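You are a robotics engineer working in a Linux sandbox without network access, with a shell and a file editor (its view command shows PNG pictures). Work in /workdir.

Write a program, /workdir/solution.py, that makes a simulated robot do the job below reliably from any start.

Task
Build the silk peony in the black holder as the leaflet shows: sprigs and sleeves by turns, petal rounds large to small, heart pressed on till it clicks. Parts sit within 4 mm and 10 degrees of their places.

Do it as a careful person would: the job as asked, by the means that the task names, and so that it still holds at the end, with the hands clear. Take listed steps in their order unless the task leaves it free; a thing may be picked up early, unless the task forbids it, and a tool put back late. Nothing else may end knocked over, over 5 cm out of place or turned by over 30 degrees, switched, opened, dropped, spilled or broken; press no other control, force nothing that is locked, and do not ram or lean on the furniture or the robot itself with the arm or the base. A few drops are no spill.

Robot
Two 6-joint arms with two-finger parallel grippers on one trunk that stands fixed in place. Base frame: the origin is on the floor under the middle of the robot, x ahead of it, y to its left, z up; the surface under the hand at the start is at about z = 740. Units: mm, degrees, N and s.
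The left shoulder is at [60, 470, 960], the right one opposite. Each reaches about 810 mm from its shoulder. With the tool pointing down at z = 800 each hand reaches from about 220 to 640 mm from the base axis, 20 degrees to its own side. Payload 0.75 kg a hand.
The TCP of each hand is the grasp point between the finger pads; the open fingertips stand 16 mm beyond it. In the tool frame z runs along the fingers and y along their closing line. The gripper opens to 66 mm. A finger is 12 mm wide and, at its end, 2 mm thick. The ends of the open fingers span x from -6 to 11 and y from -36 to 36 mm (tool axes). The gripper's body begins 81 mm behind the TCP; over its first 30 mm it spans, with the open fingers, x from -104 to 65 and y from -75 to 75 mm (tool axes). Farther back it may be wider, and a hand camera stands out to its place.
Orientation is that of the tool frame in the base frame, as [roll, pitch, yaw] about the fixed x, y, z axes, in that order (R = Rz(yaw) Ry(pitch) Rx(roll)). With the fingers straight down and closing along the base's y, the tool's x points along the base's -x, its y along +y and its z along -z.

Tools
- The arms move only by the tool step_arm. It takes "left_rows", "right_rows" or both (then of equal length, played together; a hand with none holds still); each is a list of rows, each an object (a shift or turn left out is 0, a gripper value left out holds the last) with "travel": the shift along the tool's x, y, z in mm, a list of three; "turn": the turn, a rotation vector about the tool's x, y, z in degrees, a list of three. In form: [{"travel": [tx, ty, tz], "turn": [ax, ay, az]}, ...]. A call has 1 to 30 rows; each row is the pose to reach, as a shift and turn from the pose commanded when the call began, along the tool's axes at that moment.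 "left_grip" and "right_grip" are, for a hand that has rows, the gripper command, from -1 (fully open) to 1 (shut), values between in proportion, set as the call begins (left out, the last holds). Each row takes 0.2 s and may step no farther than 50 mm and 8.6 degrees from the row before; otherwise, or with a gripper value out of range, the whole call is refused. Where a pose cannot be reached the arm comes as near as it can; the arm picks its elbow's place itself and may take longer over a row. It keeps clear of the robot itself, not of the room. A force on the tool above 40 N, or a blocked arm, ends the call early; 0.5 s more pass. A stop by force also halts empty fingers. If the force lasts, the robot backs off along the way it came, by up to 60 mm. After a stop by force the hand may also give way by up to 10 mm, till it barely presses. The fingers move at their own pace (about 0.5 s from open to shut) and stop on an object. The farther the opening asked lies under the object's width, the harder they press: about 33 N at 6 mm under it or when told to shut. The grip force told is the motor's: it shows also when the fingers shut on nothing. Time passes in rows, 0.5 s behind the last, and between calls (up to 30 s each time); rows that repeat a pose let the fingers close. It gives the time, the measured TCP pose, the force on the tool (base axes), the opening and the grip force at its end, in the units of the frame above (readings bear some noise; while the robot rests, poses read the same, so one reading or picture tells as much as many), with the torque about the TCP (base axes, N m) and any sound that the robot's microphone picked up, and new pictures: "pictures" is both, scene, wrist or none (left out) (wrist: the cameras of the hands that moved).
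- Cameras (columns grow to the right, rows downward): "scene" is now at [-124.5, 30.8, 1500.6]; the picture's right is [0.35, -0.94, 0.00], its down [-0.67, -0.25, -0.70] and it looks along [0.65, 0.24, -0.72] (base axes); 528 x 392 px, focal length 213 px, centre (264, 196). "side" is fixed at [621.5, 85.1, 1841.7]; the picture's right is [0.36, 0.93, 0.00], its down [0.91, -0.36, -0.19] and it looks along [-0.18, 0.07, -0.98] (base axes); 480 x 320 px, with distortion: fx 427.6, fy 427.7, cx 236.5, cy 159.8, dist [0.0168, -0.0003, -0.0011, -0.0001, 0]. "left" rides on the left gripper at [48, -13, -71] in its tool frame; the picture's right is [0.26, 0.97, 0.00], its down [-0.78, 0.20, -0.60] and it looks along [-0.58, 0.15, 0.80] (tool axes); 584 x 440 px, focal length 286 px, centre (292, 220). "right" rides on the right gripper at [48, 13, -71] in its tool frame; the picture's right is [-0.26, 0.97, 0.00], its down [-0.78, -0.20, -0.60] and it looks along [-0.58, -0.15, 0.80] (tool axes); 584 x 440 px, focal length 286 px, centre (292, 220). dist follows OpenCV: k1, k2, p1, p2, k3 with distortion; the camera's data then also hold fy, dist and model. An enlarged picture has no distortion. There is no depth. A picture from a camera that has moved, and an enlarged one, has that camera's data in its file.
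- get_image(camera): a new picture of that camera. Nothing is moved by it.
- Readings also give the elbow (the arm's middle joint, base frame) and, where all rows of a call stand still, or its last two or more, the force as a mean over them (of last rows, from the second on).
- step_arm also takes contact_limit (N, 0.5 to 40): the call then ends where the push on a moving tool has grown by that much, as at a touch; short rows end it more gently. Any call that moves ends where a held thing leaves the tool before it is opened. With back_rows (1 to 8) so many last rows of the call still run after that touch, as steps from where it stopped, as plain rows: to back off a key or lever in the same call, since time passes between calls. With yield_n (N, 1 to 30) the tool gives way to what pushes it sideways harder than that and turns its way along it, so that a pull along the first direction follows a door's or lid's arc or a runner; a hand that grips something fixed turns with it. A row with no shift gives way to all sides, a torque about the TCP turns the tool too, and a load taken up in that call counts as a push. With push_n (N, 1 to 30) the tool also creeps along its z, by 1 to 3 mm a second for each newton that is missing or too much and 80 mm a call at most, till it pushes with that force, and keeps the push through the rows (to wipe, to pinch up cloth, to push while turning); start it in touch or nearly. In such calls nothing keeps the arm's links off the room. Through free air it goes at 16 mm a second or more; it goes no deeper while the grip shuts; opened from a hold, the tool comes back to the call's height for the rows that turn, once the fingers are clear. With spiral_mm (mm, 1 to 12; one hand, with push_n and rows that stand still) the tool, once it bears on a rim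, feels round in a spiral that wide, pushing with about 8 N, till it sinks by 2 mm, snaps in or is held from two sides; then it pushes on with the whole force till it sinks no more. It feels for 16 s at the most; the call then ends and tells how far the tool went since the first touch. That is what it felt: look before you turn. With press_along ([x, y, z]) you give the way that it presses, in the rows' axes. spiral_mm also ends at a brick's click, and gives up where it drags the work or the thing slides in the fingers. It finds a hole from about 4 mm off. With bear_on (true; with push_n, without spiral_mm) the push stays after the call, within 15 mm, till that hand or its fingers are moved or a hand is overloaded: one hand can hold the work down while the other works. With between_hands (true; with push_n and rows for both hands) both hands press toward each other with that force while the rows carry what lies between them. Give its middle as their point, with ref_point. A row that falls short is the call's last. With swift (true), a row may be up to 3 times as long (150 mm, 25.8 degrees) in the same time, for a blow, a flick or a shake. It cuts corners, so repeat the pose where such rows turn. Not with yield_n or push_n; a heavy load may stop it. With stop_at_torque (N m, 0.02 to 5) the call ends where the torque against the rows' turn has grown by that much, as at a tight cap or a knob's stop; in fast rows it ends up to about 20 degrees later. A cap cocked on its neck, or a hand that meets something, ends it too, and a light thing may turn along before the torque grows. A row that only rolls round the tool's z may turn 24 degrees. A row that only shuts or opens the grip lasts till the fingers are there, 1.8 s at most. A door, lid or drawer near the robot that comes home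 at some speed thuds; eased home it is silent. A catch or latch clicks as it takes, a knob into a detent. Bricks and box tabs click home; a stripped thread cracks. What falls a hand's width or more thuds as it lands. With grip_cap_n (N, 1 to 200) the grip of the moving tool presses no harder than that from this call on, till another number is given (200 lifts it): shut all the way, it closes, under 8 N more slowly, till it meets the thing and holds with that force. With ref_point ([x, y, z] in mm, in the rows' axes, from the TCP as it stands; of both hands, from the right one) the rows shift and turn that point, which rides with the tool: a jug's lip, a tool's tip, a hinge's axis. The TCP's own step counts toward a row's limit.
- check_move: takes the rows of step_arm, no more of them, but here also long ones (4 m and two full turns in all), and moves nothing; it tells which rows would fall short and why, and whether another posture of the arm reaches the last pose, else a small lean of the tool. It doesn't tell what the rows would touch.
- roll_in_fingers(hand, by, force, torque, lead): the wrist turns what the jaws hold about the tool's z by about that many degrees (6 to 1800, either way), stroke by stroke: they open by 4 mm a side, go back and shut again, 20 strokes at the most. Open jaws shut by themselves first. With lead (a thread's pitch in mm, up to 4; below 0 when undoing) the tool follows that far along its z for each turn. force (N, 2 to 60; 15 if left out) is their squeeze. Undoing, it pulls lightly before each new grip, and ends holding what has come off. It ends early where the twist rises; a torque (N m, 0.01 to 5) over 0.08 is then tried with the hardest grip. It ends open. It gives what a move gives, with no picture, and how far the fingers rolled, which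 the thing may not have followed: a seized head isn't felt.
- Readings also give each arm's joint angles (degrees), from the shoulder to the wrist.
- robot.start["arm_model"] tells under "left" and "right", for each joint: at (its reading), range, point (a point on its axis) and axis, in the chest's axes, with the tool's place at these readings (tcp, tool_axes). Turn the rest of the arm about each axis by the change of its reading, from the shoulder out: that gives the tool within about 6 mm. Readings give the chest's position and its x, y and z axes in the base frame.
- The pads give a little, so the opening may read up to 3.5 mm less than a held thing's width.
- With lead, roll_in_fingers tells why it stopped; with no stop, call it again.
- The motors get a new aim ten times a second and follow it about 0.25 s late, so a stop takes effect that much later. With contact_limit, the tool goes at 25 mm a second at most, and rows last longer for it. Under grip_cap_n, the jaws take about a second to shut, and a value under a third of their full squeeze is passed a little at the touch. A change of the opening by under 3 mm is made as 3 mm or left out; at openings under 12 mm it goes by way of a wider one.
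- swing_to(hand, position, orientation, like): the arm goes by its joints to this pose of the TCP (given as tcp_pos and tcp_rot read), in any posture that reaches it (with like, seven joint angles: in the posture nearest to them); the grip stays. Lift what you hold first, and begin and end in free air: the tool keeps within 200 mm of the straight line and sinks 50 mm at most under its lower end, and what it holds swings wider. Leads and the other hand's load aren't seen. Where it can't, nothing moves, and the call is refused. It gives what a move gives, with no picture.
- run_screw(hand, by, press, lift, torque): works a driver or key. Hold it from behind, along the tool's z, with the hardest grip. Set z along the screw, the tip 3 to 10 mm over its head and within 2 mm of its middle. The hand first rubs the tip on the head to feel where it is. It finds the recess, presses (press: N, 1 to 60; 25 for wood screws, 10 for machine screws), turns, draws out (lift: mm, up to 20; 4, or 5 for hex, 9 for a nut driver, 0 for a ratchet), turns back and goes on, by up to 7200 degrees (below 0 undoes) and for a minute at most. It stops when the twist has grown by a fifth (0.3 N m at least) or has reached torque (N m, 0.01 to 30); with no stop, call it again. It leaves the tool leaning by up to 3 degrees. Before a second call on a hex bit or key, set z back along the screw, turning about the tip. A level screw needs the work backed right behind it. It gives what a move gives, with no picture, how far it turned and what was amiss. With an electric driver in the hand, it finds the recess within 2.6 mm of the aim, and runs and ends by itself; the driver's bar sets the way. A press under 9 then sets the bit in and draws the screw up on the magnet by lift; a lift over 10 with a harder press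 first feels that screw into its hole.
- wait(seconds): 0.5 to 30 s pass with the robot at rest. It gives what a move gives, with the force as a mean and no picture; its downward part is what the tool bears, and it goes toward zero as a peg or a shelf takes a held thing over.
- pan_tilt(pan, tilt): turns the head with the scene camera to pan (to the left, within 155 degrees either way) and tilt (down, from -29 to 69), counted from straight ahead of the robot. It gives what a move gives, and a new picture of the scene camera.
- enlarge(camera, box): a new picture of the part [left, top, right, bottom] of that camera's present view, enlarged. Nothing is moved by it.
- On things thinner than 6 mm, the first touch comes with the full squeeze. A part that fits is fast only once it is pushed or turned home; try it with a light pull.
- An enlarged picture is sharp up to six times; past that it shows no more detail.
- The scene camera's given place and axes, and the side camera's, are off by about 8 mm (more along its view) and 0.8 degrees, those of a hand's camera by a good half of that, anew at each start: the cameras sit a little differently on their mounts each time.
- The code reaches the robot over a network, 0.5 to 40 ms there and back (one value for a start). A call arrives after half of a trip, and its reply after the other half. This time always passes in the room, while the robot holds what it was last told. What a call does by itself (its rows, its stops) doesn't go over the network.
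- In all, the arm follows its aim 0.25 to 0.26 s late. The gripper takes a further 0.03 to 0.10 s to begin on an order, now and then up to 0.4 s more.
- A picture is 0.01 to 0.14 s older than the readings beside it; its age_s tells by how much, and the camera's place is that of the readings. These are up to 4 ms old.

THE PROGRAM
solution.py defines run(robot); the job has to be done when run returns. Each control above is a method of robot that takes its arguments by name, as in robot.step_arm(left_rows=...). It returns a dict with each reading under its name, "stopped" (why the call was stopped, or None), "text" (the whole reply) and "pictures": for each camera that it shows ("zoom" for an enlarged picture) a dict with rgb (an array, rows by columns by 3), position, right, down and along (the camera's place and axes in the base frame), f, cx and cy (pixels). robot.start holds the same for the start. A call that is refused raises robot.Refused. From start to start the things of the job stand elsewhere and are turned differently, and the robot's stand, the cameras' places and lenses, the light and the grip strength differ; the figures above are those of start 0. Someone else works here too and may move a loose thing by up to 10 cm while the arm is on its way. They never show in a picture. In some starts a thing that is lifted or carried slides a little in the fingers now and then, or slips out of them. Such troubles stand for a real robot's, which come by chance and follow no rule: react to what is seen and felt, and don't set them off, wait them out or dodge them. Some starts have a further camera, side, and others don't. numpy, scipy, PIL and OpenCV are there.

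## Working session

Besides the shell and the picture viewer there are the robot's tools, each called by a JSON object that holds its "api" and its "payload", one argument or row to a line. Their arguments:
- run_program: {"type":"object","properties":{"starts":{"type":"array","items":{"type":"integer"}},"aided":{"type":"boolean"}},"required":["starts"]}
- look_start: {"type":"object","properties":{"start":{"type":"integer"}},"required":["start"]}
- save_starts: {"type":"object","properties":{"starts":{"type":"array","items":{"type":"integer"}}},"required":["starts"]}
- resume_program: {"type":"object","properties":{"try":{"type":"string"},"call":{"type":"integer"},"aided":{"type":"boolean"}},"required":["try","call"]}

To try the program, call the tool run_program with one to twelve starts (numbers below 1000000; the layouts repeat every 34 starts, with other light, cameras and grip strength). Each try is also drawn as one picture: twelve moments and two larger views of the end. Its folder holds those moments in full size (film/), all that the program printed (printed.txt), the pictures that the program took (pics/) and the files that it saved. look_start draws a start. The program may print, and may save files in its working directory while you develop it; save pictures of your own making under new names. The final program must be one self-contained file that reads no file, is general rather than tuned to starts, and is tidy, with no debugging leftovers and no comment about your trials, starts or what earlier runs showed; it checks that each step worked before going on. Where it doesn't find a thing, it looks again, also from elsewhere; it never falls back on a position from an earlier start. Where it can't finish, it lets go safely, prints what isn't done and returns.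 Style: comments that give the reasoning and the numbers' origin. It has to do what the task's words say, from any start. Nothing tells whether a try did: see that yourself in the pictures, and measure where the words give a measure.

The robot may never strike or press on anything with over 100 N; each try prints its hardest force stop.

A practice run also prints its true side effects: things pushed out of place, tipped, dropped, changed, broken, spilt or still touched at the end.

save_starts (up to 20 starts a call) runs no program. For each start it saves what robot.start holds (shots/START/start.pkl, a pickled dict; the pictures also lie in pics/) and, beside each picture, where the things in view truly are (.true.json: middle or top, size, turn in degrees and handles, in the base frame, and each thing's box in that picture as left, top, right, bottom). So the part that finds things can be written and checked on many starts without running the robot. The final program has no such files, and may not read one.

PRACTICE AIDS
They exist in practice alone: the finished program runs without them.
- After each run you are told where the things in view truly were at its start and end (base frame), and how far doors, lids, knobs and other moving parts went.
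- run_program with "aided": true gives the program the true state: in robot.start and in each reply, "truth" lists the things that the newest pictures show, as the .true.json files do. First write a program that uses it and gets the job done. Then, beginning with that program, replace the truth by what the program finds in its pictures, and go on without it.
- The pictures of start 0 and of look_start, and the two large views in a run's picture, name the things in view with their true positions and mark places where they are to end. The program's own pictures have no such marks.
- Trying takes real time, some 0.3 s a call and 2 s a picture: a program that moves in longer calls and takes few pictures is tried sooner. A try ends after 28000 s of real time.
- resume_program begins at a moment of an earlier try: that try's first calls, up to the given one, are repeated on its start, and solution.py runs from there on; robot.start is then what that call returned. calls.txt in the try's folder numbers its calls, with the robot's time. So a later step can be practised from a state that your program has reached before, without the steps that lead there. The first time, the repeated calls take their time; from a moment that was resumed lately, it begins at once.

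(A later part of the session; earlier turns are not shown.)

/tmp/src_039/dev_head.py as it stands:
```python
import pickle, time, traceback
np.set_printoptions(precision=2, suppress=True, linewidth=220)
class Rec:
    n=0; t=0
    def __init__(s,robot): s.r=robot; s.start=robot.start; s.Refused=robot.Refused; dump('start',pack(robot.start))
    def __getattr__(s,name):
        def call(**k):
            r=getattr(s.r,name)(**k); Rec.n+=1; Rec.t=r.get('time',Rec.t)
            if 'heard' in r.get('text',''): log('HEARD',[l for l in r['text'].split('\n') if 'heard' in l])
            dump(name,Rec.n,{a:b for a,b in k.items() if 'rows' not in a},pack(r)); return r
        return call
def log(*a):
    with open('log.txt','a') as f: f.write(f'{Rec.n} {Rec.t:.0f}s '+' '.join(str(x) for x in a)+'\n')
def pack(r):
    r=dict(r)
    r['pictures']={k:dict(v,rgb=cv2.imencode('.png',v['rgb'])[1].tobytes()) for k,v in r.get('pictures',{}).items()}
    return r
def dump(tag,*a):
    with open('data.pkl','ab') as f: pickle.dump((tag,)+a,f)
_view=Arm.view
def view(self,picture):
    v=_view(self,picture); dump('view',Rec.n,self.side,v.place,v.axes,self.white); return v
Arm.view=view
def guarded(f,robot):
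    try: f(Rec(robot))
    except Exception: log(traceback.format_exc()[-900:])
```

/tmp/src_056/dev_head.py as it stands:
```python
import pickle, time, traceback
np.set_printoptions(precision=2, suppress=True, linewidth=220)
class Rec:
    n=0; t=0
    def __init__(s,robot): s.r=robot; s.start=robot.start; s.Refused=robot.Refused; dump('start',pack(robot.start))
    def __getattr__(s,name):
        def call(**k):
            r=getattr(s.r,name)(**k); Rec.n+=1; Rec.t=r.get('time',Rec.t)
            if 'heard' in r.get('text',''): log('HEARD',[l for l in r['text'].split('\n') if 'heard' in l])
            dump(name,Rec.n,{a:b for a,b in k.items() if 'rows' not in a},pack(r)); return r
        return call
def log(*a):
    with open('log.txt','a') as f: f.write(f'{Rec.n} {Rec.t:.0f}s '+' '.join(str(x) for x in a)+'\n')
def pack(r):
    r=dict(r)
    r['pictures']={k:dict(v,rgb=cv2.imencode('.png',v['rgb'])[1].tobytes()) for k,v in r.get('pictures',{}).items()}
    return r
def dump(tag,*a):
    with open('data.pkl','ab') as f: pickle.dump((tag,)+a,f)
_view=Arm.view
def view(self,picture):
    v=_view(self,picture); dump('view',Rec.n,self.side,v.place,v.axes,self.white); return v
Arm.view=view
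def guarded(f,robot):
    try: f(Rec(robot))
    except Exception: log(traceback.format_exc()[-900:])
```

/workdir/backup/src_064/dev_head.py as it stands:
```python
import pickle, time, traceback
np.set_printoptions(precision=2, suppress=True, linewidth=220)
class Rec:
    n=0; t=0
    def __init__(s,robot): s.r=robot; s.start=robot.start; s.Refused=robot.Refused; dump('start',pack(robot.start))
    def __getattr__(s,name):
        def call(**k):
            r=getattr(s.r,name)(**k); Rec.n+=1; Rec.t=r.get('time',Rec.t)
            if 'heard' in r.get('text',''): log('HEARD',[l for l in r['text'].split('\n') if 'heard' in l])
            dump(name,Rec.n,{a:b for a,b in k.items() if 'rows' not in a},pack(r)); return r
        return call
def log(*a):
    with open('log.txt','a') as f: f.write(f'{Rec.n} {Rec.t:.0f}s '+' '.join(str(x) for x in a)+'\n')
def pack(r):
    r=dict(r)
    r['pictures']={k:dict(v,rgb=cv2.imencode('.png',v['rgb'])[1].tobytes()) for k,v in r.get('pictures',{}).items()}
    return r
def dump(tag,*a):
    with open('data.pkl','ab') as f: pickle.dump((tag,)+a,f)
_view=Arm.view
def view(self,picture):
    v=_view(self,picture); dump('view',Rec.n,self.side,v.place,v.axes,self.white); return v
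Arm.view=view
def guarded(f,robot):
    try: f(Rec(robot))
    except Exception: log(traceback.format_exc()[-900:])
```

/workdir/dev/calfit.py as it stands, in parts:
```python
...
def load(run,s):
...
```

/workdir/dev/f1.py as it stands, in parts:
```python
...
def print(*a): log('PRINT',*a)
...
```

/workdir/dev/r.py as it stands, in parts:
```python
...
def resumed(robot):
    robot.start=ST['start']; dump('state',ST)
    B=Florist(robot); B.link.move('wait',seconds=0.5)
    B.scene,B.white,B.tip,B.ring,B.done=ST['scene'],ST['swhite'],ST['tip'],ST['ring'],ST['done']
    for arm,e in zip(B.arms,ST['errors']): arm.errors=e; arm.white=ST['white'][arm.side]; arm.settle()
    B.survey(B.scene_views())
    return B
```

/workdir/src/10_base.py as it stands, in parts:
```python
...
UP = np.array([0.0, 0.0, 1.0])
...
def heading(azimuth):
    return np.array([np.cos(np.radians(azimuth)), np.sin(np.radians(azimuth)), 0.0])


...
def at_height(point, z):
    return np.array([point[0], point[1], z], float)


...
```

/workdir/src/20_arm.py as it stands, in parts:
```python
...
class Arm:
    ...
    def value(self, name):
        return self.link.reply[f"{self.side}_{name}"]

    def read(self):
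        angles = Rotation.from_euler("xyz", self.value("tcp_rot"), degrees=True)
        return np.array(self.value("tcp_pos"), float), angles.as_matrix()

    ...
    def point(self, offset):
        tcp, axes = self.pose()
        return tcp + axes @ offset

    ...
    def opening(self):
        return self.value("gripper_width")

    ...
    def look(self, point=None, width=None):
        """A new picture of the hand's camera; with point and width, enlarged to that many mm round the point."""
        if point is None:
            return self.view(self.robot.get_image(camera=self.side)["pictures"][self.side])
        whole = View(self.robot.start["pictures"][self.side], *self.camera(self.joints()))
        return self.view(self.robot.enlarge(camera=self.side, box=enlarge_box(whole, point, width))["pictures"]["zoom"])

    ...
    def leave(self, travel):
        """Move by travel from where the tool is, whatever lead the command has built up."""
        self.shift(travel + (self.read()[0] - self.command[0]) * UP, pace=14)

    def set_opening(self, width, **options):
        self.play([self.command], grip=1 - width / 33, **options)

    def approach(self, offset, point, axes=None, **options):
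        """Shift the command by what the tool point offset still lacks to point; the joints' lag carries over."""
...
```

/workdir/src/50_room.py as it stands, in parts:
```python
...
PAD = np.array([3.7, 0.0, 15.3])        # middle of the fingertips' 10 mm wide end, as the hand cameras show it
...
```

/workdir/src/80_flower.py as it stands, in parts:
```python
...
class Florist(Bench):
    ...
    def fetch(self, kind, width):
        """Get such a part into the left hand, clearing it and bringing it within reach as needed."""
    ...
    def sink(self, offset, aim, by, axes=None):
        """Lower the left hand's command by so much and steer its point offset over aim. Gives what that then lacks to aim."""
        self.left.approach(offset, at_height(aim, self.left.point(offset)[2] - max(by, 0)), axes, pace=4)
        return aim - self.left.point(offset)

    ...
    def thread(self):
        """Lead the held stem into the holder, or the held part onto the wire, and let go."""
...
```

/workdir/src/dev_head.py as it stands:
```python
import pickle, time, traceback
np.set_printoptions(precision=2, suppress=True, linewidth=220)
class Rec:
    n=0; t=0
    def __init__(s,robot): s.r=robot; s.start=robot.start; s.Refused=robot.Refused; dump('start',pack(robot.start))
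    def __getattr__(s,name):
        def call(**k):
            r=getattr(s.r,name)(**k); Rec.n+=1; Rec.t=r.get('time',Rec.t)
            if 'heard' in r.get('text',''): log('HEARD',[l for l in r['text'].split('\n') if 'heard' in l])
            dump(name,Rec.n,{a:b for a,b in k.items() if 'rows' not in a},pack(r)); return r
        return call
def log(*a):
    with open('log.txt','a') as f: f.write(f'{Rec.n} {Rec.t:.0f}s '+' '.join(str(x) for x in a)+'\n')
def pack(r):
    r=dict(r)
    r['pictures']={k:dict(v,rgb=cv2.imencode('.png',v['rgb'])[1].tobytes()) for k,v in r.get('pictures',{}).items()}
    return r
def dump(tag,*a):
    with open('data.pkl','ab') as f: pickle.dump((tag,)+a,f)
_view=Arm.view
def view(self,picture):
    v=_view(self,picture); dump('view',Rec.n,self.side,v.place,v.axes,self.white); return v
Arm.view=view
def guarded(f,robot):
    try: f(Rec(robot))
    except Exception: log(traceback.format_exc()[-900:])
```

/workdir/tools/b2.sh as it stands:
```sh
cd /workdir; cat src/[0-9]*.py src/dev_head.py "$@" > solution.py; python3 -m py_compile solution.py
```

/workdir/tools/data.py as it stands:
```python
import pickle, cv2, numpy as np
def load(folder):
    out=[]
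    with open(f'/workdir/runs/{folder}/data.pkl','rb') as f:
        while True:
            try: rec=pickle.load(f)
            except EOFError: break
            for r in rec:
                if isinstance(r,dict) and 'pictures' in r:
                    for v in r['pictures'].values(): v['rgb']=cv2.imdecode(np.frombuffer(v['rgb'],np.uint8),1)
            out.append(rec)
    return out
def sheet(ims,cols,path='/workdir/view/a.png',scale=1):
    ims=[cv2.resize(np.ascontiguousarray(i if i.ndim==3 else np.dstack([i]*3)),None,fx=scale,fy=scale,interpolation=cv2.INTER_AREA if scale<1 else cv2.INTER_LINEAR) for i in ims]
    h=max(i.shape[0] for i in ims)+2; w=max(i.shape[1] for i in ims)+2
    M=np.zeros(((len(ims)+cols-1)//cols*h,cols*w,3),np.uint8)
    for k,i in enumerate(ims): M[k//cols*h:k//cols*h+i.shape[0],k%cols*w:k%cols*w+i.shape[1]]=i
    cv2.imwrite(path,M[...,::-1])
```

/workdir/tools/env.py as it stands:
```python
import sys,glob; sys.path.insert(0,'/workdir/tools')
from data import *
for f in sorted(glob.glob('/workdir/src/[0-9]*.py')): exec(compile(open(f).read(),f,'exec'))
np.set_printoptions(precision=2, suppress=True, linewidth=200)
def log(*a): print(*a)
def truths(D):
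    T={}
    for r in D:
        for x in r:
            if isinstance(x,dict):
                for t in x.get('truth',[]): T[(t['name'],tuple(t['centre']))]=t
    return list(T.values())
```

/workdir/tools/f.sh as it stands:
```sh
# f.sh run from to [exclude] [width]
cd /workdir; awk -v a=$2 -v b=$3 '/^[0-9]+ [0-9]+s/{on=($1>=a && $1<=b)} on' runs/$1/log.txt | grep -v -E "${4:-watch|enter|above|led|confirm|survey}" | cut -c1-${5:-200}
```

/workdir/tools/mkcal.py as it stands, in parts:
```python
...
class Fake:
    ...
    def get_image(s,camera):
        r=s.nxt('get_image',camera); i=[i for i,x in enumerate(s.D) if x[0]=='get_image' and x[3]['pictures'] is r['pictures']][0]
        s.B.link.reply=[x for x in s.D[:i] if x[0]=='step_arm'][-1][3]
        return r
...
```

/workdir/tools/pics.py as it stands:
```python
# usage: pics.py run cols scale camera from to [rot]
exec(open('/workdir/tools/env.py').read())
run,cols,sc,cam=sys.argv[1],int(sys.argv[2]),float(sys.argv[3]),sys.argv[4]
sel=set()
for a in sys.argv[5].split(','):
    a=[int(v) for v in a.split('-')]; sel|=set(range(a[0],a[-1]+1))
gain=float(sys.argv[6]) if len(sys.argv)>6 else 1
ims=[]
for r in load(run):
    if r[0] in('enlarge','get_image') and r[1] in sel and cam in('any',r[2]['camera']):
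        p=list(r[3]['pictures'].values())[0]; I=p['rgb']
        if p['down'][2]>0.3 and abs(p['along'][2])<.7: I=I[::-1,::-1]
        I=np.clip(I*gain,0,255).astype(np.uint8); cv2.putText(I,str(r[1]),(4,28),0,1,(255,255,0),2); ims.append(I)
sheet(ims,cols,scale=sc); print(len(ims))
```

```bash
cd /workdir; grep -E "gripped|shove|eased|pulled|TROUBLE|HEARD" runs/067_start259/log.txt | cut -c1-130 | head -70; grep -m1 -B12 shove runs/067_start259/log.txt | cut -c1-130
```

```text
26 1564s gripped heart 14.8 34.17131954877368 18 [-0.32 -0.   -0.95] [ 9.18 -0.   25.42]
51 1600s gripped heart 14.8 -52.41970181554561 18 [-0.31  0.   -0.95] [ 8.73 -0.   25.77]
90 1641s shove [-0.65  1.18 12.46] [-5.9, 2.7, 31.1] -44 [-0.09  0.39 -0.12]
91 1645s eased [ 1.91 -0.25  9.59] [9.9, -6.0, 0.4] [0.16 0.25 0.16]
97 1648s pulled [-0.21  0.14 -5.33] -0.01810009339975094
98 1648s TROUBLE the heart did not click
136 1691s gripped heart 14.8 -50.780619721445355 18 [-0.31  0.   -0.95] [ 7.74 -0.   26.29]
168 1726s shove [ 2.13 -0.94  9.54] [-4.1, 3.9, 18.3] -26 [ 0.21 -0.03 -0.38]
169 1729s eased [ 2.75 -0.14  9.52] [6.1, -5.6, 2.3] [ 0.02  0.21 -0.07]
173 1730s pulled [-1.14 -0.44 -0.3 ] -0.006464041095890383
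174 1730s TROUBLE the heart did not click
213 1774s gripped heart 14.8 -50.780619721445355 18 [-0.31  0.   -0.95] [ 8.04  0.   26.2 ]
248 1811s shove [-0.2  -0.56 12.15] [-2.7, 1.2, 23.1] -29 [0.23 0.2  0.19]
249 1814s eased [ 0.91 -0.36 11.64] [6.7, -4.9, -1.3] [ 0.25  0.41 -0.05]
255 1817s pulled [ 0.29  0.72 -0.74] -0.011445361145703659
256 1817s TROUBLE the heart did not click
295 1860s gripped heart 14.8 -65.78061972144536 18 [-0.32  0.   -0.95] [ 5.29  0.   24.27]
329 1899s shove [ 2.35 -0.57  9.82] [2.5, -1.1, 26.9] -33 [ 0.21  0.48 -0.15]
330 1902s eased [1.06 0.11 9.23] [4.1, -2.9, 2.9] [0.17 0.06 0.22]
337 1906s pulled [ 0.13  0.89 -3.11] -0.0077755292652552654
338 1906s TROUBLE the heart did not click
376 1948s gripped heart 14.8 -50.780619721445355 18 [-0.31  0.   -0.95] [ 8.52  0.   25.72]
421 1993s shove [-0.02  1.94 12.26] [-2.8, 1.9, 25.1] -36 [-0.12  0.16 -0.3 ]
422 1996s eased [-0.64 -0.66 11.79] [9.4, -6.6, 3.9] [ 0.1   0.15 -0.04]
430 2001s pulled [ 0.44  0.67 -0.01] -0.009561799501868029
431 2001s TROUBLE the heart did not click
481 2054s gripped heart 14.8 -50.780619721445355 18 [-0.33 -0.   -0.94] [ 7.03  0.   26.19]
514 2091s shove [ 0.36 -1.32 11.71] [-10.3, 6.6, 16.7] -25 [0.41 0.59 0.3 ]
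515 2093s eased [-1.16  0.18 11.26] [10.9, -4.9, 5.5] [-0.09 -0.05  0.2 ]
524 2098s pulled [-0.3   0.35 -2.9 ] -0.0128307907845579
525 2098s TROUBLE the heart did not click
567 2144s gripped heart 14.8 -50.780619721445355 18 [-0.31  0.   -0.95] [ 8.12  0.   25.01]
600 2180s shove [-1.41 -0.88 10.71] [1.6, -1.4, 26.5] -33 [ 0.21 -0.02  0.42]
601 2183s eased [-0.75  1.09 10.29] [4.0, -1.7, 1.1] [ 0.02 -0.14  0.2 ]
610 2188s pulled [ 0.09  0.19 -0.72] -0.004705012453300128
611 2188s TROUBLE the heart did not click
648 2231s gripped heart 14.8 -65.78061972144536 18 [-0.32  0.   -0.95] [ 6.48  0.   26.04]
684 2270s shove [-1.38 -0.08 11.73] [2.3, -0.9, 27.3] -35 [0.02 0.17 0.47]
685 2273s eased [-1.24  0.51 11.49] [10.7, -7.1, 6.8] [-0.16  0.04  0.14]
694 2278s pulled [-0.34  0.49 -0.39] -0.00909869240348693
695 2278s TROUBLE the heart did not click
735 2322s gripped heart 14.8 -50.780619721445355 18 [-0.32 -0.   -0.95] [ 7.25  0.   23.63]
774 2363s shove [-1.74 -0.26  9.94] [-13.5, 8.3, 28.9] -47 [-0.11 -0.06  0.28]
775 2367s eased [-0.15 -0.09  9.42] [9.4, -6.1, 4.9] [ 0.01  0.33 -0.07]
784 2372s pulled [ 0.72 -1.25 -1.49] -0.01952833125778336
785 2372s TROUBLE the heart did not click
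829 2420s gripped heart 14.8 -50.780619721445355 18 [-0.31 -0.   -0.95] [ 7.16 -0.   23.45]
873 2463s shove [-0.79  0.42 12.19] [-15.0, 9.1, 31.4] -51 [ 0.11  0.16 -0.13]
874 2468s eased [-0.5   0.75 10.77] [10.6, -7.2, 2.8] [-0.25 -0.07  0.32]
880 2470s pulled [-0.13  0.32 -0.09] -0.0034908156911581667
881 2470s TROUBLE the heart did not click
924 2518s gripped heart 14.8 -35.780619721445355 18 [-0.33 -0.   -0.95] [ 7.78 -0.   24.89]
963 2559s shove [-1.38  1.52 11.35] [-16.1, 9.7, 33.1] -57 [ 0.04 -0.01 -0.28]
964 2564s eased [ 0.08  0.83 10.36] [12.2, -8.8, 6.0] [-0.01 -0.09  0.02]
971 2567s pulled [-1.62 -0.55 -0.99] -0.01021948941469486
972 2567s TROUBLE the heart did not click
1012 2612s gripped heart 14.8 -35.780619721445355 18 [-0.31 -0.   -0.95] [ 7.43  0.   25.94]
1054 2655s shove [-1.51  1.43 12.3 ] [-14.3, 9.6, 26.8] -44 [0.03 0.22 0.04]
1055 2658s eased [-0.26 -0.15 11.09] [6.5, -4.3, -0.6] [-0.    0.35  0.1 ]
1062 2662s pulled [ 0.07  0.17 -2.59] -0.010468555417185554
1063 2662s TROUBLE the heart did not click
78 1632s press [-0.43  0.08  5.17] [-12.0, 7.0, -5.4] 7 [ 0.1   0.15 -0.36]
79 1633s press [-1.97  1.04  5.96] [3.8, -3.3, 5.6] 6 [-0.29 -0.31 -0.07]
80 1633s press [-2.34  0.13  7.09] [6.0, -3.8, 8.3] 4 [-0.04 -0.45 -0.06]
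81 1634s press [-0.83 -0.08  7.18] [2.4, -0.8, 8.7] 2 [-0.23 -0.21  0.34]
82 1635s press [-0.33 -0.08  7.17] [11.0, -6.1, 14.3] -1 [-0.23 -0.21  0.24]
83 1636s press [-0.21 -0.3   7.17] [2.5, -1.3, 10.9] -3 [-0.2  -0.35 -0.02]
84 1636s press [0.15 0.22 7.16] [7.7, -3.8, 15.2] -6 [-0.25 -0.44 -0.12]
85 1637s press [ 2.24 -0.17  7.16] [-9.4, 5.6, 6.6] -8 [-0.03  0.12 -0.17]
86 1638s press [1.94 0.03 7.16] [-8.1, 4.8, 9.8] -11 [-0.03  0.12 -0.17]
87 1639s press [-2.38  0.04  7.1 ] [-4.8, 2.7, 14.0] -13 [-0.09 -0.53  0.24]
88 1640s press [-2.99  1.55  7.48] [1.5, -1.5, 17.9] -15 [-0.33 -0.75 -0.08]
89 1640s press [-1.45  2.38  7.54] [9.8, -6.8, 21.7] -18 [-0.6  -0.46 -0.01]
90 1641s shove [-0.65  1.18 12.46] [-5.9, 2.7, 31.1] -44 [-0.09  0.39 -0.12]
```

```bash
cd /workdir; cat > dev/e19.py <<'E'
W=11.5
def main(robot):
    B=resumed(robot); arm=B.left; R=B.right
    def shot(tag):
        R.look(B.tip+8*UP,45)
        log(tag,[(t['name'],t.get('centre'),t.get('tilt')) for t in robot.get_image(camera='scene').get('truth',[]) if t['name'] in('flower heart','flower stem')])
    def step(foot,aim,axes,by=2.5):
        lack=B.sink(foot,aim,by,axes); log('press',lack,arm.value('wrist_force'),round(arm.command[0][2]-arm.read()[0][2]),arm.opening(),arm.value('grip_force')); return lack
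    def press(grasp,aim,axes):
        foot=grasp.foot
        while step(foot,aim,axes)[2]<6.8: pass
        shot('seated')
        arm.set_opening(24); shot('open')
        for _ in range(12):
            lack=aim-arm.point(foot); log('rise',lack)
            if lack[2]<-1: break
            arm.approach(foot,at_height(aim,arm.point(foot)[2]+5),axes)
        arm.set_opening(W); shot('narrow')
        for k in range(50):
            step(foot,aim,axes)
            if k%6==5: shot('p')
            if B.link.clicked or arm.value('wrist_force')[2]>32: break
        shot('loaded')
        for k in range(24):
            if B.link.clicked: break
            step(foot,aim+(1+k/10)*heading(45*k),axes,0)
            if k%4==3: shot('r')
        shot('end')
        raise SystemError
    B.press=press
    B.fetch('heart',0); B.thread()
def run(robot): guarded(main,robot)
E
sh tools/b2.sh dev/r.py dev/e19.py
```

```text
(no output)
```

{"api": "resume_program", "payload": {
  "try": "064_start259",
  "call": 1070,
  "aided": true
}}

```text
start 259: the program ran to its end; ended at 1654 s after 117 calls; force stops 0; side effects: peony heart is still touched; picture: runs/068_start259/film.png
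truly, at the start (base frame, mm): stem holder middle [490.0, 196.0, 760.0], turned -102.0 degrees; flower stem middle [342.0, 254.0, 757.0], turned 176.0 degrees; leaf sprig middle [432.0, -104.0, 746.0], turned -86.0 degrees; stem sleeve middle [398.0, 112.0, 751.0], turned -144.0 degrees; leaf sprig middle [495.0, -130.0, 746.0], turned -91.0 degrees; stem sleeve middle [402.0, -53.0, 745.0], turned -105.0 degrees; leaf sprig middle [598.0, -111.0, 746.0], turned 124.0 degrees; stem sleeve middle [441.0, -275.0, 751.0], turned -160.0 degrees; calyx middle [548.0, -301.0, 746.0], turned -45.0 degrees; petal round middle [620.0, 468.0, 747.0], turned -94.0 degrees; petal round middle [463.0, 345.0, 751.0], turned -65.0 degrees; petal round middle [412.0, 492.0, 754.0], turned 174.0 degrees; petal round middle [607.0, 332.0, 754.0], turned 148.0 degrees; petal round middle [624.0, 9.0, 753.0], turned -2.0 degrees; petal round middle [436.0, 24.0, 752.0], turned -91.0 degrees; petal round middle [529.0, 64.0, 750.0], turned 150.0 degrees
truly, at the end (base frame, mm): stem holder middle [490.0, 196.0, 760.0], turned -102.0 degrees; flower stem middle [492.0, 195.0, 868.0], turned -70.0 degrees; leaf sprig middle [491.0, 196.0, 818.0], turned -73.0 degrees; leaf sprig middle [491.0, 195.0, 849.0], turned 2.0 degrees; leaf sprig middle [492.0, 194.0, 879.0], turned -127.0 degrees; petal round middle [492.0, 194.0, 923.0], turned -127.0 degrees; petal round middle [493.0, 194.0, 935.0], turned -80.0 degrees; petal round middle [492.0, 194.0, 945.0], turned 171.0 degrees; petal round middle [493.0, 194.0, 953.0], turned 145.0 degrees; petal round middle [493.0, 194.0, 959.0], turned -26.0 degrees; petal round middle [493.0, 194.0, 965.0], turned -71.0 degrees; petal round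 middle [493.0, 194.0, 971.0], turned 152.0 degrees; stamen ring middle [493.0, 194.0, 976.0], turned 124.0 degrees; flower heart middle [493.0, 194.0, 986.0], turned 117.0 degrees; stem rest middle [346.0, 282.0, 750.0], turned 175.0 degrees; leaflet middle [825.0, 211.0, 873.0], turned -97.0 degrees
```

```bash
cd /workdir; sh tools/f.sh 068_start259 76 200 'watch|above|travel|survey' 130 | grep -v '^ ' | head -60; python3 tools/pics.py 068_start259 5 0.55 right 70-200
```

```text
77 1629s seated [('flower stem', [490.0, 196.0, 868.0], 0), ('flower heart', [490.0, 197.0, 988.0], 1)]
80 1631s open [('flower stem', [490.0, 196.0, 868.0], 0), ('flower heart', [490.0, 196.0, 988.0], 0)]
80 1631s rise [-0.25 -0.25  6.86]
81 1632s rise [ 0.13 -0.27  5.56]
82 1633s rise [-0.36 -0.17  3.96]
83 1633s rise [-0.5   0.65  2.64]
84 1634s rise [0.45 0.13 2.34]
85 1635s rise [-0.64 -0.17  1.26]
86 1636s rise [-1.21  0.17 -1.34]
89 1636s narrow [('flower stem', [490.0, 196.0, 868.0], 0), ('flower heart', [490.0, 196.0, 988.0], 0)]
90 1637s press [-1.48  0.65 -3.15] [14.1, -8.4, 3.0] 22 11.5 0.1
91 1638s press [-0.39  0.19 -1.16] [15.0, -9.3, 2.9] 21 11.5 0.0
92 1639s press [-0.05 -0.03 -0.96] [10.7, -7.5, 1.7] 19 11.5 0.1
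93 1640s press [ 0.74 -0.63  0.54] [13.1, -8.3, 3.5] 18 11.5 0.0
94 1640s press [ 2.43 -1.42  0.25] [-6.8, 4.9, -6.6] 15 11.5 0.1
95 1641s press [ 1.82 -0.12 -0.18] [-7.4, 3.9, -3.2] 12 11.5 0.0
97 1641s p [('flower stem', [490.0, 196.0, 868.0], 0), ('flower heart', [490.0, 196.0, 988.0], 0)]
98 1642s press [ 0.01  0.09 -1.26] [-10.6, 6.8, -3.2] 9 11.5 0.1
99 1642s press [-2.05  0.97 -2.05] [-6.9, 4.7, -1.6] 5 11.5 0.0
100 1643s press [ 0.06 -0.23  1.06] [-9.6, 5.8, -2.7] 6 11.5 0.0
101 1644s press [ 0.06 -0.23  1.06] [-8.6, 6.0, -0.5] 4 11.5 0.1
102 1645s press [-1.09  1.09  1.15] [-2.1, 1.0, 4.2] 1 11.9 0.2
103 1646s press [-0.99  1.59  1.42] [3.7, -3.4, 9.1] -1 11.9 0.9
105 1646s p [('flower stem', [490.0, 195.0, 868.0], 0), ('flower heart', [491.0, 195.0, 988.0], 0)]
106 1646s press [-0.95  1.57  1.72] [1.1, -0.4, 8.1] -3 11.9 1.2
107 1647s press [-1.19 -0.11  1.78] [5.8, -3.2, 12.1] -6 12.2 1.9
108 1648s press [-0.71 -0.41  2.46] [10.0, -7.4, 17.9] -8 12.2 2.1
109 1648s press [0.29 0.09 2.63] [-0.5, -0.6, 13.7] -10 12.2 2.9
110 1649s press [ 0.29 -0.01  2.73] [4.5, -2.9, 16.8] -12 12.6 2.6
111 1650s press [ 0.11 -0.77  3.15] [-5.3, 3.8, 13.0] -14 12.6 2.9
113 1650s p [('flower stem', [491.0, 196.0, 868.0], 0), ('flower heart', [491.0, 196.0, 987.0], 7)]
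114 1651s press [-0.14 -0.49  3.37] [-2.8, 3.2, 16.0] -17 12.2 10.5
115 1652s press [-0.05  0.11  3.46] [-7.5, 5.5, 14.6] -19 12.2 10.3
116 1653s press [-0.83  0.75  3.46] [2.3, -2.5, 20.3] -22 12.2 10.5
117 1654s SHORT 1 []
117 1654s ead()[0][2]),arm.opening(),arm.value('grip_force')); return lack
<run_path>.Trouble: the left arm stopped short: stopped in row 1 (left hand): the held thing left the tool; the commanded pose is 

6
```

View /workdir/view/a.png

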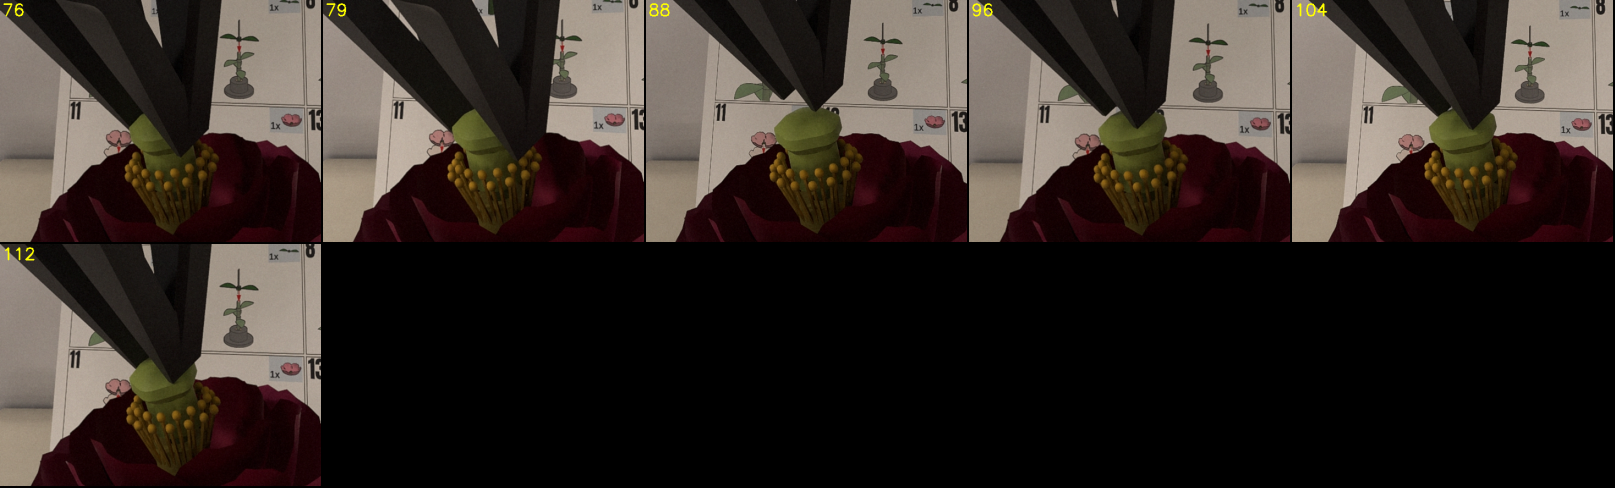

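```bash
cd /workdir; cat > /tmp/t.py <<'E'
exec(open('/workdir/tools/env.py').read())
D=load('068_start259')
for r in D:
    if r[0]=='step_arm' and r[1]==117: print(r[3]['text'][:900])
    if r[0]=='get_image' and r[1] in (77,105,113):
        print([t for t in r[3]['truth'] if t['name'] in ('flower heart',)])
E
python3 /tmp/t.py | cut -c1-700; ls runs/068_start259/film
```

```text
[{'name': 'flower heart', 'centre': [490.0, 197.0, 988.0], 'size': [16.0, 16.0, 16.0], 'yaw': 116.0, 'tilt': 1, 'foot_top_z': [979.0, 996.0]}]
[{'name': 'flower heart', 'centre': [491.0, 195.0, 988.0], 'size': [16.0, 16.0, 16.0], 'yaw': 116.0, 'tilt': 0, 'foot_top_z': [979.0, 996.0]}]
[{'name': 'flower heart', 'centre': [491.0, 196.0, 987.0], 'size': [16.0, 16.0, 16.0], 'yaw': 116.0, 'tilt': 7, 'foot_top_z': [977.0, 996.0]}]
time: 1653.9
left_tcp_pos: [492.8, 194.8, 1007.1]
left_tcp_rot: [178.7, 18.3, 148.7]
left_wrist_force: [-1.3, 1.3, -0.1]
left_ft_torque: [0.02, -0.01, -0.02]
left_gripper_width: 14.0
left_grip_force: 0.8
left_joint angles: [33.2, 18.5, 0.0, 77.0, -2.0, 66.3, 2.5]
left_elbow: [187.1, 387.0, 1226.0]
right_tcp_pos: [344.4, 155.6, 1082.2]
right_tcp_rot: [-176.1, 56.9, -136.9]
right_wrist_force: [1.9, 4.4, 1.0]
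right_ft_torque: [-0.01, 0.14, 0.0]
right_gripper_width: 65.5
right_grip_force: 0.1
right_joint angles: [73.6, 42.9, 0.0, 37.2, -36.4, 54.4, 41.6]
right_elbow: [129.8, -232.0, 1139.0]
left joints allow a turn about the tool's z of: [170.0, -170.0]
chest position: [0.0, -0.3, 960.1]
chest axes: [[1.0, 0.0, 0.0], [0.0, 1.0, 0.0], [0.0, 0.0, 1.0]]
head pan, tilt: [8.1, 47.0]
stopped in row 1 (left hand): the held thing left the tool; the commanded pose is now the measured one
00_1533s.png
01_1615s.png
02_1615s.png
03_1629s.png
04_1631s.png
05_1637s.png
06_1637s.png
07_1641s.png
08_1646s.png
09_1650s.png
10_1650s.png
11_1654s.png
```

```bash
cd /workdir; cat > dev/e19.py <<'E'
def main(robot):
    B=resumed(robot); arm=B.left; R=B.right
    def shot(tag):
        R.look(B.tip+8*UP,45)
        log(tag,[(t['name'],t.get('centre'),t.get('tilt'),t.get('foot_top_z')) for t in robot.get_image(camera='scene').get('truth',[]) if t['name'] in('flower heart','flower stem')])
    def step(foot,aim,axes,by=2.5):
        lack=B.sink(foot,aim,by,axes); log('press',lack,arm.value('wrist_force'),round(arm.command[0][2]-arm.read()[0][2]),arm.opening(),arm.value('grip_force')); return lack
    def press(grasp,aim,axes):
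        foot=grasp.foot
        while step(foot,aim,axes)[2]<6.8: pass
        shot('seated')
        arm.set_opening(24)
        for _ in range(12):
            if (aim-arm.point(foot))[2]<-2: break
            arm.approach(foot,at_height(aim,arm.point(foot)[2]+5),axes)
        arm.set_opening(0); shot('shut')
        for k in range(50):
            step(foot,aim,axes)
            if k%4==3 and arm.value('wrist_force')[2]>6: shot('p')
            if B.link.clicked or arm.value('wrist_force')[2]>31: break
        shot('loaded')
        for k in range(24):
            if B.link.clicked: break
            step(foot,aim+(1+k/8)*heading(45*k),axes,0)
            if k%2==1: shot('r')
        shot('end')
        arm.leave(40*UP); shot('left')
        raise SystemError
    B.press=press
    B.fetch('heart',0); B.thread()
def run(robot): guarded(main,robot)
E
sh tools/b2.sh dev/r.py dev/e19.py
```

```text
(no output)
```

{"api": "resume_program", "payload": {
  "try": "064_start259",
  "call": 1070,
  "aided": true
}}

```text
start 259: the program ran to its end; ended at 1674 s after 155 calls; force stops 1, the hardest at 40 N; side effects: peony heart is still touched; picture: runs/069_start259/film.png
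truly, at the start (base frame, mm): stem holder middle [490.0, 196.0, 760.0], turned -102.0 degrees; flower stem middle [342.0, 254.0, 757.0], turned 176.0 degrees; leaf sprig middle [432.0, -104.0, 746.0], turned -86.0 degrees; stem sleeve middle [398.0, 112.0, 751.0], turned -144.0 degrees; leaf sprig middle [495.0, -130.0, 746.0], turned -91.0 degrees; stem sleeve middle [402.0, -53.0, 745.0], turned -105.0 degrees; leaf sprig middle [598.0, -111.0, 746.0], turned 124.0 degrees; stem sleeve middle [441.0, -275.0, 751.0], turned -160.0 degrees; calyx middle [548.0, -301.0, 746.0], turned -45.0 degrees; petal round middle [620.0, 468.0, 747.0], turned -94.0 degrees; petal round middle [463.0, 345.0, 751.0], turned -65.0 degrees; petal round middle [412.0, 492.0, 754.0], turned 174.0 degrees; petal round middle [607.0, 332.0, 754.0], turned 148.0 degrees; petal round middle [624.0, 9.0, 753.0], turned -2.0 degrees; petal round middle [436.0, 24.0, 752.0], turned -91.0 degrees; petal round middle [529.0, 64.0, 750.0], turned 150.0 degrees
truly, at the end (base frame, mm): stem holder middle [490.0, 196.0, 760.0], turned -102.0 degrees; leaf sprig middle [491.0, 197.0, 818.0], turned -74.0 degrees; leaf sprig middle [492.0, 196.0, 849.0], turned 0.0 degrees; leaf sprig middle [493.0, 197.0, 879.0], turned -129.0 degrees; petal round middle [493.0, 197.0, 923.0], turned -128.0 degrees; petal round middle [494.0, 197.0, 935.0], turned -81.0 degrees; petal round middle [494.0, 197.0, 945.0], turned 170.0 degrees; petal round middle [494.0, 197.0, 953.0], turned 143.0 degrees; petal round middle [494.0, 198.0, 959.0], turned -28.0 degrees; petal round middle [495.0, 197.0, 965.0], turned -73.0 degrees; petal round middle [495.0, 198.0, 971.0], turned 151.0 degrees; stamen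 ring middle [495.0, 197.0, 976.0], turned 124.0 degrees; flower heart middle [494.0, 198.0, 986.0], turned 118.0 degrees; stem rest middle [346.0, 282.0, 750.0], turned 175.0 degrees; leaflet middle [825.0, 211.0, 873.0], turned -97.0 degrees; small parts board middle [364.0, -75.0, 747.0], turned -90.0 degrees
```

```bash
cd /workdir; sh tools/f.sh 069_start259 86 200 'watch|above|travel|survey' 170 | grep -v '^ ' | sed "s/'flower //g" | head -70; python3 tools/pics.py 069_start259 6 0.45 right 86-200
```

```text
86 1639s enter [-0.   -0.07  1.87] [6.9, -4.4, 4.6]
87 1640s enter [ 0.04 -0.05  3.86] [6.8, -4.2, 4.7]
88 1640s enter [-0.08 -0.05  5.77] [6.5, -4.8, 5.3]
88 1640s led -0.7236270422986237 [0.52 0.21 5.77]
89 1641s press [ 2.87 -1.66  6.22] [-10.6, 7.3, -3.8] 7 14.8 30.5
90 1642s press [ 0.55 -0.13  6.82] [-11.3, 7.2, -1.8] 5 14.8 30.9
92 1642s seated [(stem', [490.0, 196.0, 868.0], 0, [750.0, 986.0]), (heart', [489.0, 196.0, 988.0], 2, [979.0, 996.0])]
100 1647s shut [(stem', [490.0, 196.0, 868.0], 0, [750.0, 986.0]), (heart', [490.0, 196.0, 988.0], 0, [979.0, 996.0])]
101 1648s press [-2.11  1.37 -3.58] [8.5, -6.0, 3.6] 12 0.0 23.6
102 1648s press [-1.26  0.52 -2.2 ] [11.5, -7.9, 8.2] 11 0.0 24.1
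103 1649s press [-0.14  0.36 -2.09] [8.8, -5.1, 6.6] 9 0.0 23.7
104 1650s press [ 1.36 -0.54 -1.76] [-2.6, 1.8, 4.1] 6 0.0 24.0
105 1651s press [ 1.46 -0.64 -1.96] [-6.3, 3.7, 0.6] 4 0.0 24.2
106 1651s press [ 1.72  0.17 -2.09] [-10.4, 6.4, 2.1] 1 0.0 24.0
107 1652s press [ 0.03  0.11 -2.1 ] [-8.7, 6.9, 2.8] -1 0.0 23.9
108 1653s press [-1.77  1.21 -2.03] [-7.7, 5.0, 5.9] -4 0.0 24.1
109 1654s press [-0.76  0.45 -1.79] [-9.1, 5.7, 5.6] -6 0.0 24.6
110 1654s press [-1.55  0.16 -1.18] [-4.2, 3.7, 9.5] -8 0.0 23.9
111 1655s press [-1.76  0.06 -0.68] [8.9, -4.9, 18.6] -10 0.0 24.6
112 1656s press [-0.55 -0.05 -0.67] [8.9, -5.5, 21.1] -12 0.0 24.3
114 1656s p [(stem', [490.0, 196.0, 868.0], 0, [750.0, 986.0]), (heart', [489.0, 197.0, 987.0], 9, [977.0, 997.0])]
115 1657s press [0.49 0.75 0.72] [-0.8, 1.2, 15.8] -14 0.0 24.4
116 1657s press [0.45 0.97 0.71] [7.5, -4.6, 22.0] -16 0.0 24.6
117 1658s press [-0.98  0.93  0.69] [3.6, -2.4, 22.2] -18 0.0 24.0
118 1659s press [-0.86  0.26  0.52] [1.9, -1.4, 20.8] -21 0.0 24.2
120 1659s p [(heart', [490.0, 196.0, 985.0], 7, [976.0, 995.0])]
121 1660s press [ 0.01 -0.38  0.83] [-0.3, -1.0, 23.1] -23 0.0 24.7
122 1660s press [ 0.11 -0.48  0.83] [3.1, -2.1, 26.6] -26 0.0 23.6
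123 1661s press [-0.33 -0.26  0.82] [3.9, -2.3, 27.5] -28 0.0 24.0
124 1662s press [-0.2   0.86  0.79] [-2.1, 1.5, 25.1] -31 0.0 24.7
126 1662s p [(heart', [489.0, 196.0, 985.0], 8, [976.0, 995.0])]
127 1663s press [ 0.19 -0.22  1.01] [-8.3, 5.1, 24.2] -33 0.0 23.7
128 1663s press [-0.07 -0.24  0.92] [0.6, 1.0, 30.1] -36 0.0 24.0
129 1664s press [-0.85 -0.59  0.83] [-0.9, 1.0, 30.9] -38 0.0 24.1
130 1665s press [-1.22  0.35  0.82] [-1.0, 1.9, 33.6] -41 0.0 23.7
132 1665s p [(heart', [490.0, 196.0, 985.0], 8, [976.0, 995.0])]
134 1665s loaded [(heart', [490.0, 196.0, 985.0], 8, [976.0, 995.0])]
135 1666s press [0.42 1.12 1.  ] [-7.2, 4.0, 29.2] -41 0.0 23.8
136 1666s press [2.1  0.78 1.04] [-13.4, 7.8, 24.9] -41 0.0 24.4
138 1666s r [(heart', [488.0, 197.0, 985.0], 8, [975.0, 995.0])]
139 1667s press [ 0.15 -0.99  1.05] [-12.8, 7.5, 25.4] -41 0.0 23.8
140 1668s press [-0.93 -1.37  1.05] [-8.7, 6.7, 28.6] -41 0.0 24.1
142 1668s r [(heart', [489.0, 199.0, 985.0], 8, [975.0, 995.0])]
143 1669s press [-0.19 -0.01  1.04] [-7.4, 5.6, 29.2] -41 0.0 24.4
144 1670s press [-0.27  0.71  0.84] [-0.2, 0.9, 31.3] -41 0.0 24.8
146 1670s r [(heart', [488.0, 194.0, 985.0], 8, [976.0, 995.0])]
147 1670s press [0.66 0.35 0.94] [-5.8, 3.3, 30.9] -41 0.0 24.0
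148 1671s press [1.56 0.3  0.7 ] [-14.9, 7.7, 24.1] -41 0.0 24.5
150 1671s r [(heart', [489.0, 195.0, 985.0], 8, [976.0, 995.0])]
151 1672s press [0.65 0.58 0.75] [-14.5, 10.3, 24.5] -41 0.0 23.8
152 1673s press [-0.87  0.88  0.85] [-11.2, 6.6, 27.0] -41 0.0 24.2
154 1673s r [(heart', [491.0, 197.0, 985.0], 7, [976.0, 995.0])]
155 1674s SHORT 1 []
155 1674s rn lack
<run_path>.Trouble: the left arm stopped short: stopped in row 1 (left hand): the force on the tool passed its limit at 40 N (the readings are from after the stop); the c

12
```

View /workdir/view/a.png

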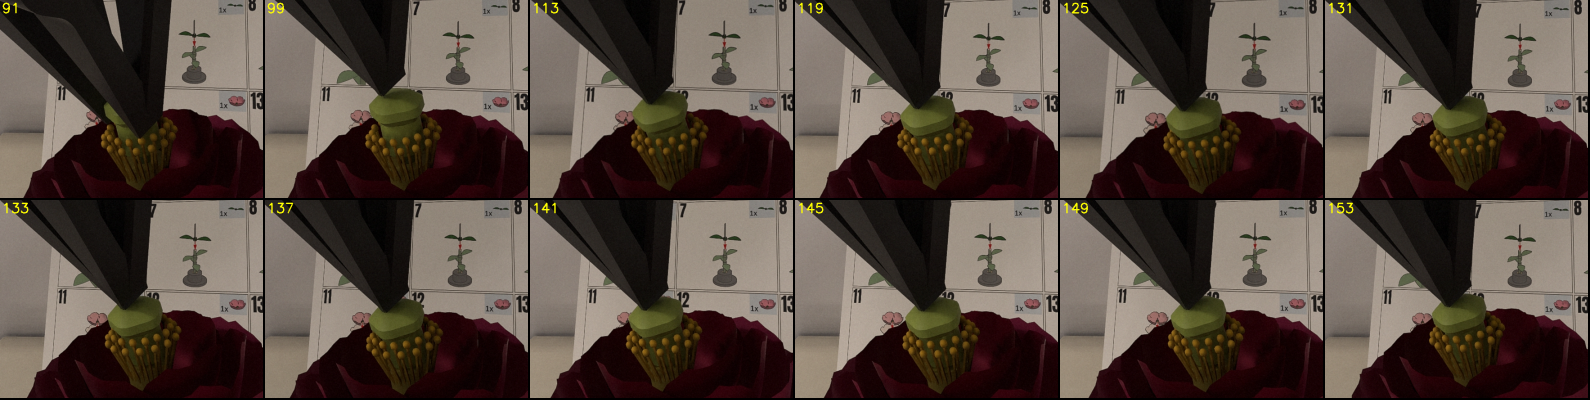

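```bash
cd /workdir; cat > dev/e19.py <<'E'
W=12.5; TILT=None; DX=2.2
def main(robot):
    B=resumed(robot); arm=B.left; R=B.right
    def shot(tag):
        R.look(B.tip+8*UP,45)
        log(tag,[(t['name'][7:],t.get('centre'),t.get('tilt')) for t in robot.get_image(camera='scene').get('truth',[]) if t['name'] in('flower heart','flower stem')])
    def step(foot,aim,axes,by=2.5):
        lack=B.sink(foot,aim,by,axes); log('press',lack,arm.value('wrist_force'),round(arm.command[0][2]-arm.read()[0][2]),arm.opening(),arm.value('grip_force')); return lack
    def press(grasp,aim,axes):
        foot=grasp.foot
        while step(foot,aim,axes)[2]<6.8: pass
        shot('seated')
        arm.set_opening(24)
        corner=PAD+[5.2,0,0]
        top=aim+(15-7.2)*UP
        for _ in range(12):
            if (top-arm.point(corner))[2]<-5: break
            arm.approach(corner,at_height(aim,arm.point(corner)[2]+5),axes)
        arm.set_opening(W); shot('narrow')
        for k in range(30):
            step(corner,top,axes)
            if arm.value('wrist_force')[2]>8 and arm.opening()>W+0.2: break
        shot('touch')
        arm.set_opening(0); shot('shut')
        for k in range(50):
            step(corner,top,axes)
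            if k%3==2: shot('p')
            if B.link.clicked or arm.value('wrist_force')[2]>32: break
        shot('end')
        raise SystemError
    B.press=press
    B.fetch('heart',0); B.thread()
def run(robot): guarded(main,robot)
E
sh tools/b2.sh dev/r.py dev/e19.py
```

```text
(no output)
```

{"api": "resume_program", "payload": {
  "try": "064_start259",
  "call": 1070,
  "aided": true
}}

```text
start 259: the program ran to its end; ended at 1633 s after 81 calls; force stops 0; side effects: peony heart is still touched; picture: runs/070_start259/film.png
truly, at the start (base frame, mm): stem holder middle [490.0, 196.0, 760.0], turned -102.0 degrees; flower stem middle [342.0, 254.0, 757.0], turned 176.0 degrees; leaf sprig middle [432.0, -104.0, 746.0], turned -86.0 degrees; stem sleeve middle [398.0, 112.0, 751.0], turned -144.0 degrees; leaf sprig middle [495.0, -130.0, 746.0], turned -91.0 degrees; stem sleeve middle [402.0, -53.0, 745.0], turned -105.0 degrees; leaf sprig middle [598.0, -111.0, 746.0], turned 124.0 degrees; stem sleeve middle [441.0, -275.0, 751.0], turned -160.0 degrees; calyx middle [548.0, -301.0, 746.0], turned -45.0 degrees; petal round middle [620.0, 468.0, 747.0], turned -94.0 degrees; petal round middle [463.0, 345.0, 751.0], turned -65.0 degrees; petal round middle [412.0, 492.0, 754.0], turned 174.0 degrees; petal round middle [607.0, 332.0, 754.0], turned 148.0 degrees; petal round middle [624.0, 9.0, 753.0], turned -2.0 degrees; petal round middle [436.0, 24.0, 752.0], turned -91.0 degrees; petal round middle [529.0, 64.0, 750.0], turned 150.0 degrees
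truly, at the end (base frame, mm): stem holder middle [490.0, 196.0, 760.0], turned -102.0 degrees; flower stem middle [490.0, 196.0, 868.0], turned -70.0 degrees; leaf sprig middle [490.0, 197.0, 818.0], turned -72.0 degrees; leaf sprig middle [490.0, 196.0, 849.0], turned 2.0 degrees; leaf sprig middle [490.0, 196.0, 879.0], turned -127.0 degrees; petal round middle [490.0, 196.0, 923.0], turned -126.0 degrees; petal round middle [491.0, 196.0, 935.0], turned -80.0 degrees; petal round middle [490.0, 196.0, 945.0], turned 171.0 degrees; petal round middle [490.0, 196.0, 953.0], turned 145.0 degrees; petal round middle [490.0, 196.0, 959.0], turned -26.0 degrees; petal round middle [490.0, 196.0, 965.0], turned -71.0 degrees; petal round middle [490.0, 196.0, 971.0], turned 152.0 degrees; stamen ring middle [490.0, 196.0, 976.0], turned 124.0 degrees; flower heart middle [484.0, 199.0, 1032.0], turned 116.0 degrees; stem rest middle [346.0, 282.0, 750.0], turned 175.0 degrees; small parts board middle [364.0, -75.0, 747.0], turned -90.0 degrees
```

```bash
cd /workdir; awk '/seated/{on=1} on' runs/070_start259/log.txt | grep -v '^ ' | cut -c1-130 | head -60; python3 tools/pics.py 070_start259 6 0.45 right 76-200
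```

```text
Traceback (most recent call last):
  File "/workdir/tools/pics.py", line 14, in <module>
    sheet(ims,cols,scale=sc); print(len(ims))
    ~~~~~^^^^^^^^^^^^^^^^^^^
  File "/workdir/tools/data.py", line 15, in sheet
    h=max(i.shape[0] for i in ims)+2; w=max(i.shape[1] for i in ims)+2
      ~~~^^^^^^^^^^^^^^^^^^^^^^^^^
ValueError: max() iterable argument is empty
```

View /workdir/view/a.png

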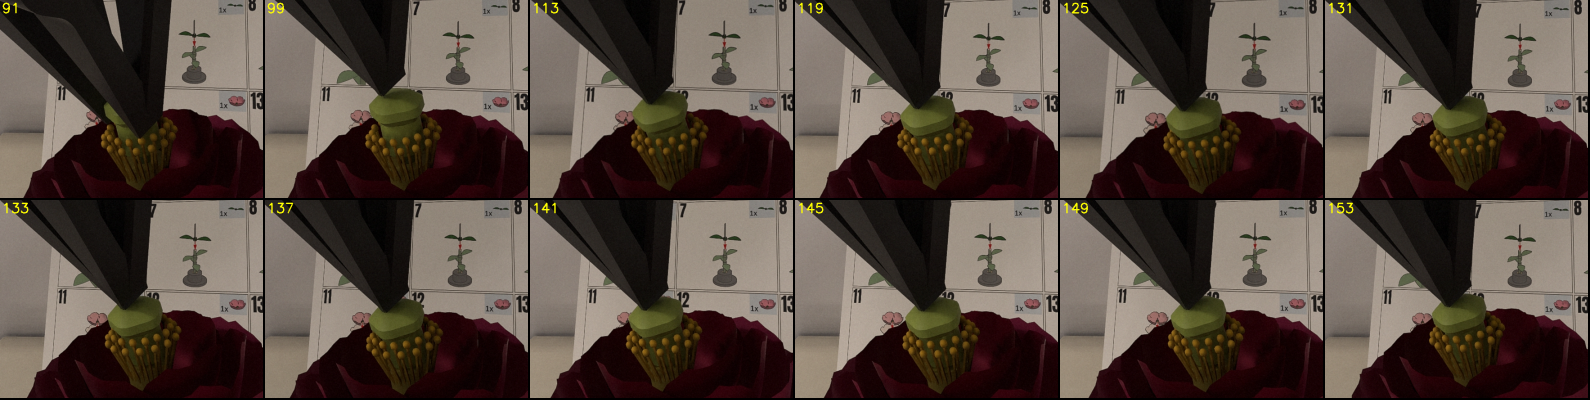

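```bash
cd /workdir; tail -22 runs/070_start259/log.txt | cut -c1-150
```

```text
59 1612s watching [-1.66 -0.63 -0.36] True
60 1612s travel right [ 73.48  41.73  38.57 -36.32  53.88  41.57] 2
62 1617s watching [-0.24 -1.42  2.67] True
63 1617s sight heart mouth [-0.58 -0.5   0.89] 0.45 end [ 0.85 -0.39  0.41] 0.14
74 1627s above 5 [ 0.22 -0.38 -2.47]
75 1628s enter [-1.29  0.68 -2.78] [-1.4, 0.9, 2.4]
76 1629s enter [-1.69  0.92 -1.38] [4.7, -2.4, 5.0]
77 1629s enter [-2.22  1.32  0.21] [10.5, -7.3, 11.7]
78 1630s enter [-0.27  0.17  0.29] [10.2, -6.1, 12.6]
79 1631s enter [-0.9   0.63  0.28] [9.8, -5.5, 15.3]
80 1632s enter [-0.03  0.13  0.25] [10.6, -6.1, 16.3]
81 1633s Traceback (most recent call last):
  File "solution.py", line 1762, in guarded
    try: f(Rec(robot))
         ~^^^^^^^^^^^^
  File "solution.py", line 1805, in main
    B.fetch('heart',0); B.thread()
                        ~~~~~~~~^^
  File "solution.py", line 1591, in thread
    raise Trouble(f"the {part} did not go in")
<run_path>.Trouble: the heart did not go in
```

```bash
cd /workdir; sed -i "s/    B.fetch('heart',0); B.thread()/    B.attempt(B.step)/; s/        shot('seated')/        shot('seated'); dump('seat',Rec.n,[a.command for a in B.arms],aim,axes,foot,grasp.up,B.tip)/" dev/e19.py; sh tools/b2.sh dev/r.py dev/e19.py
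```

```text
(no output)
```

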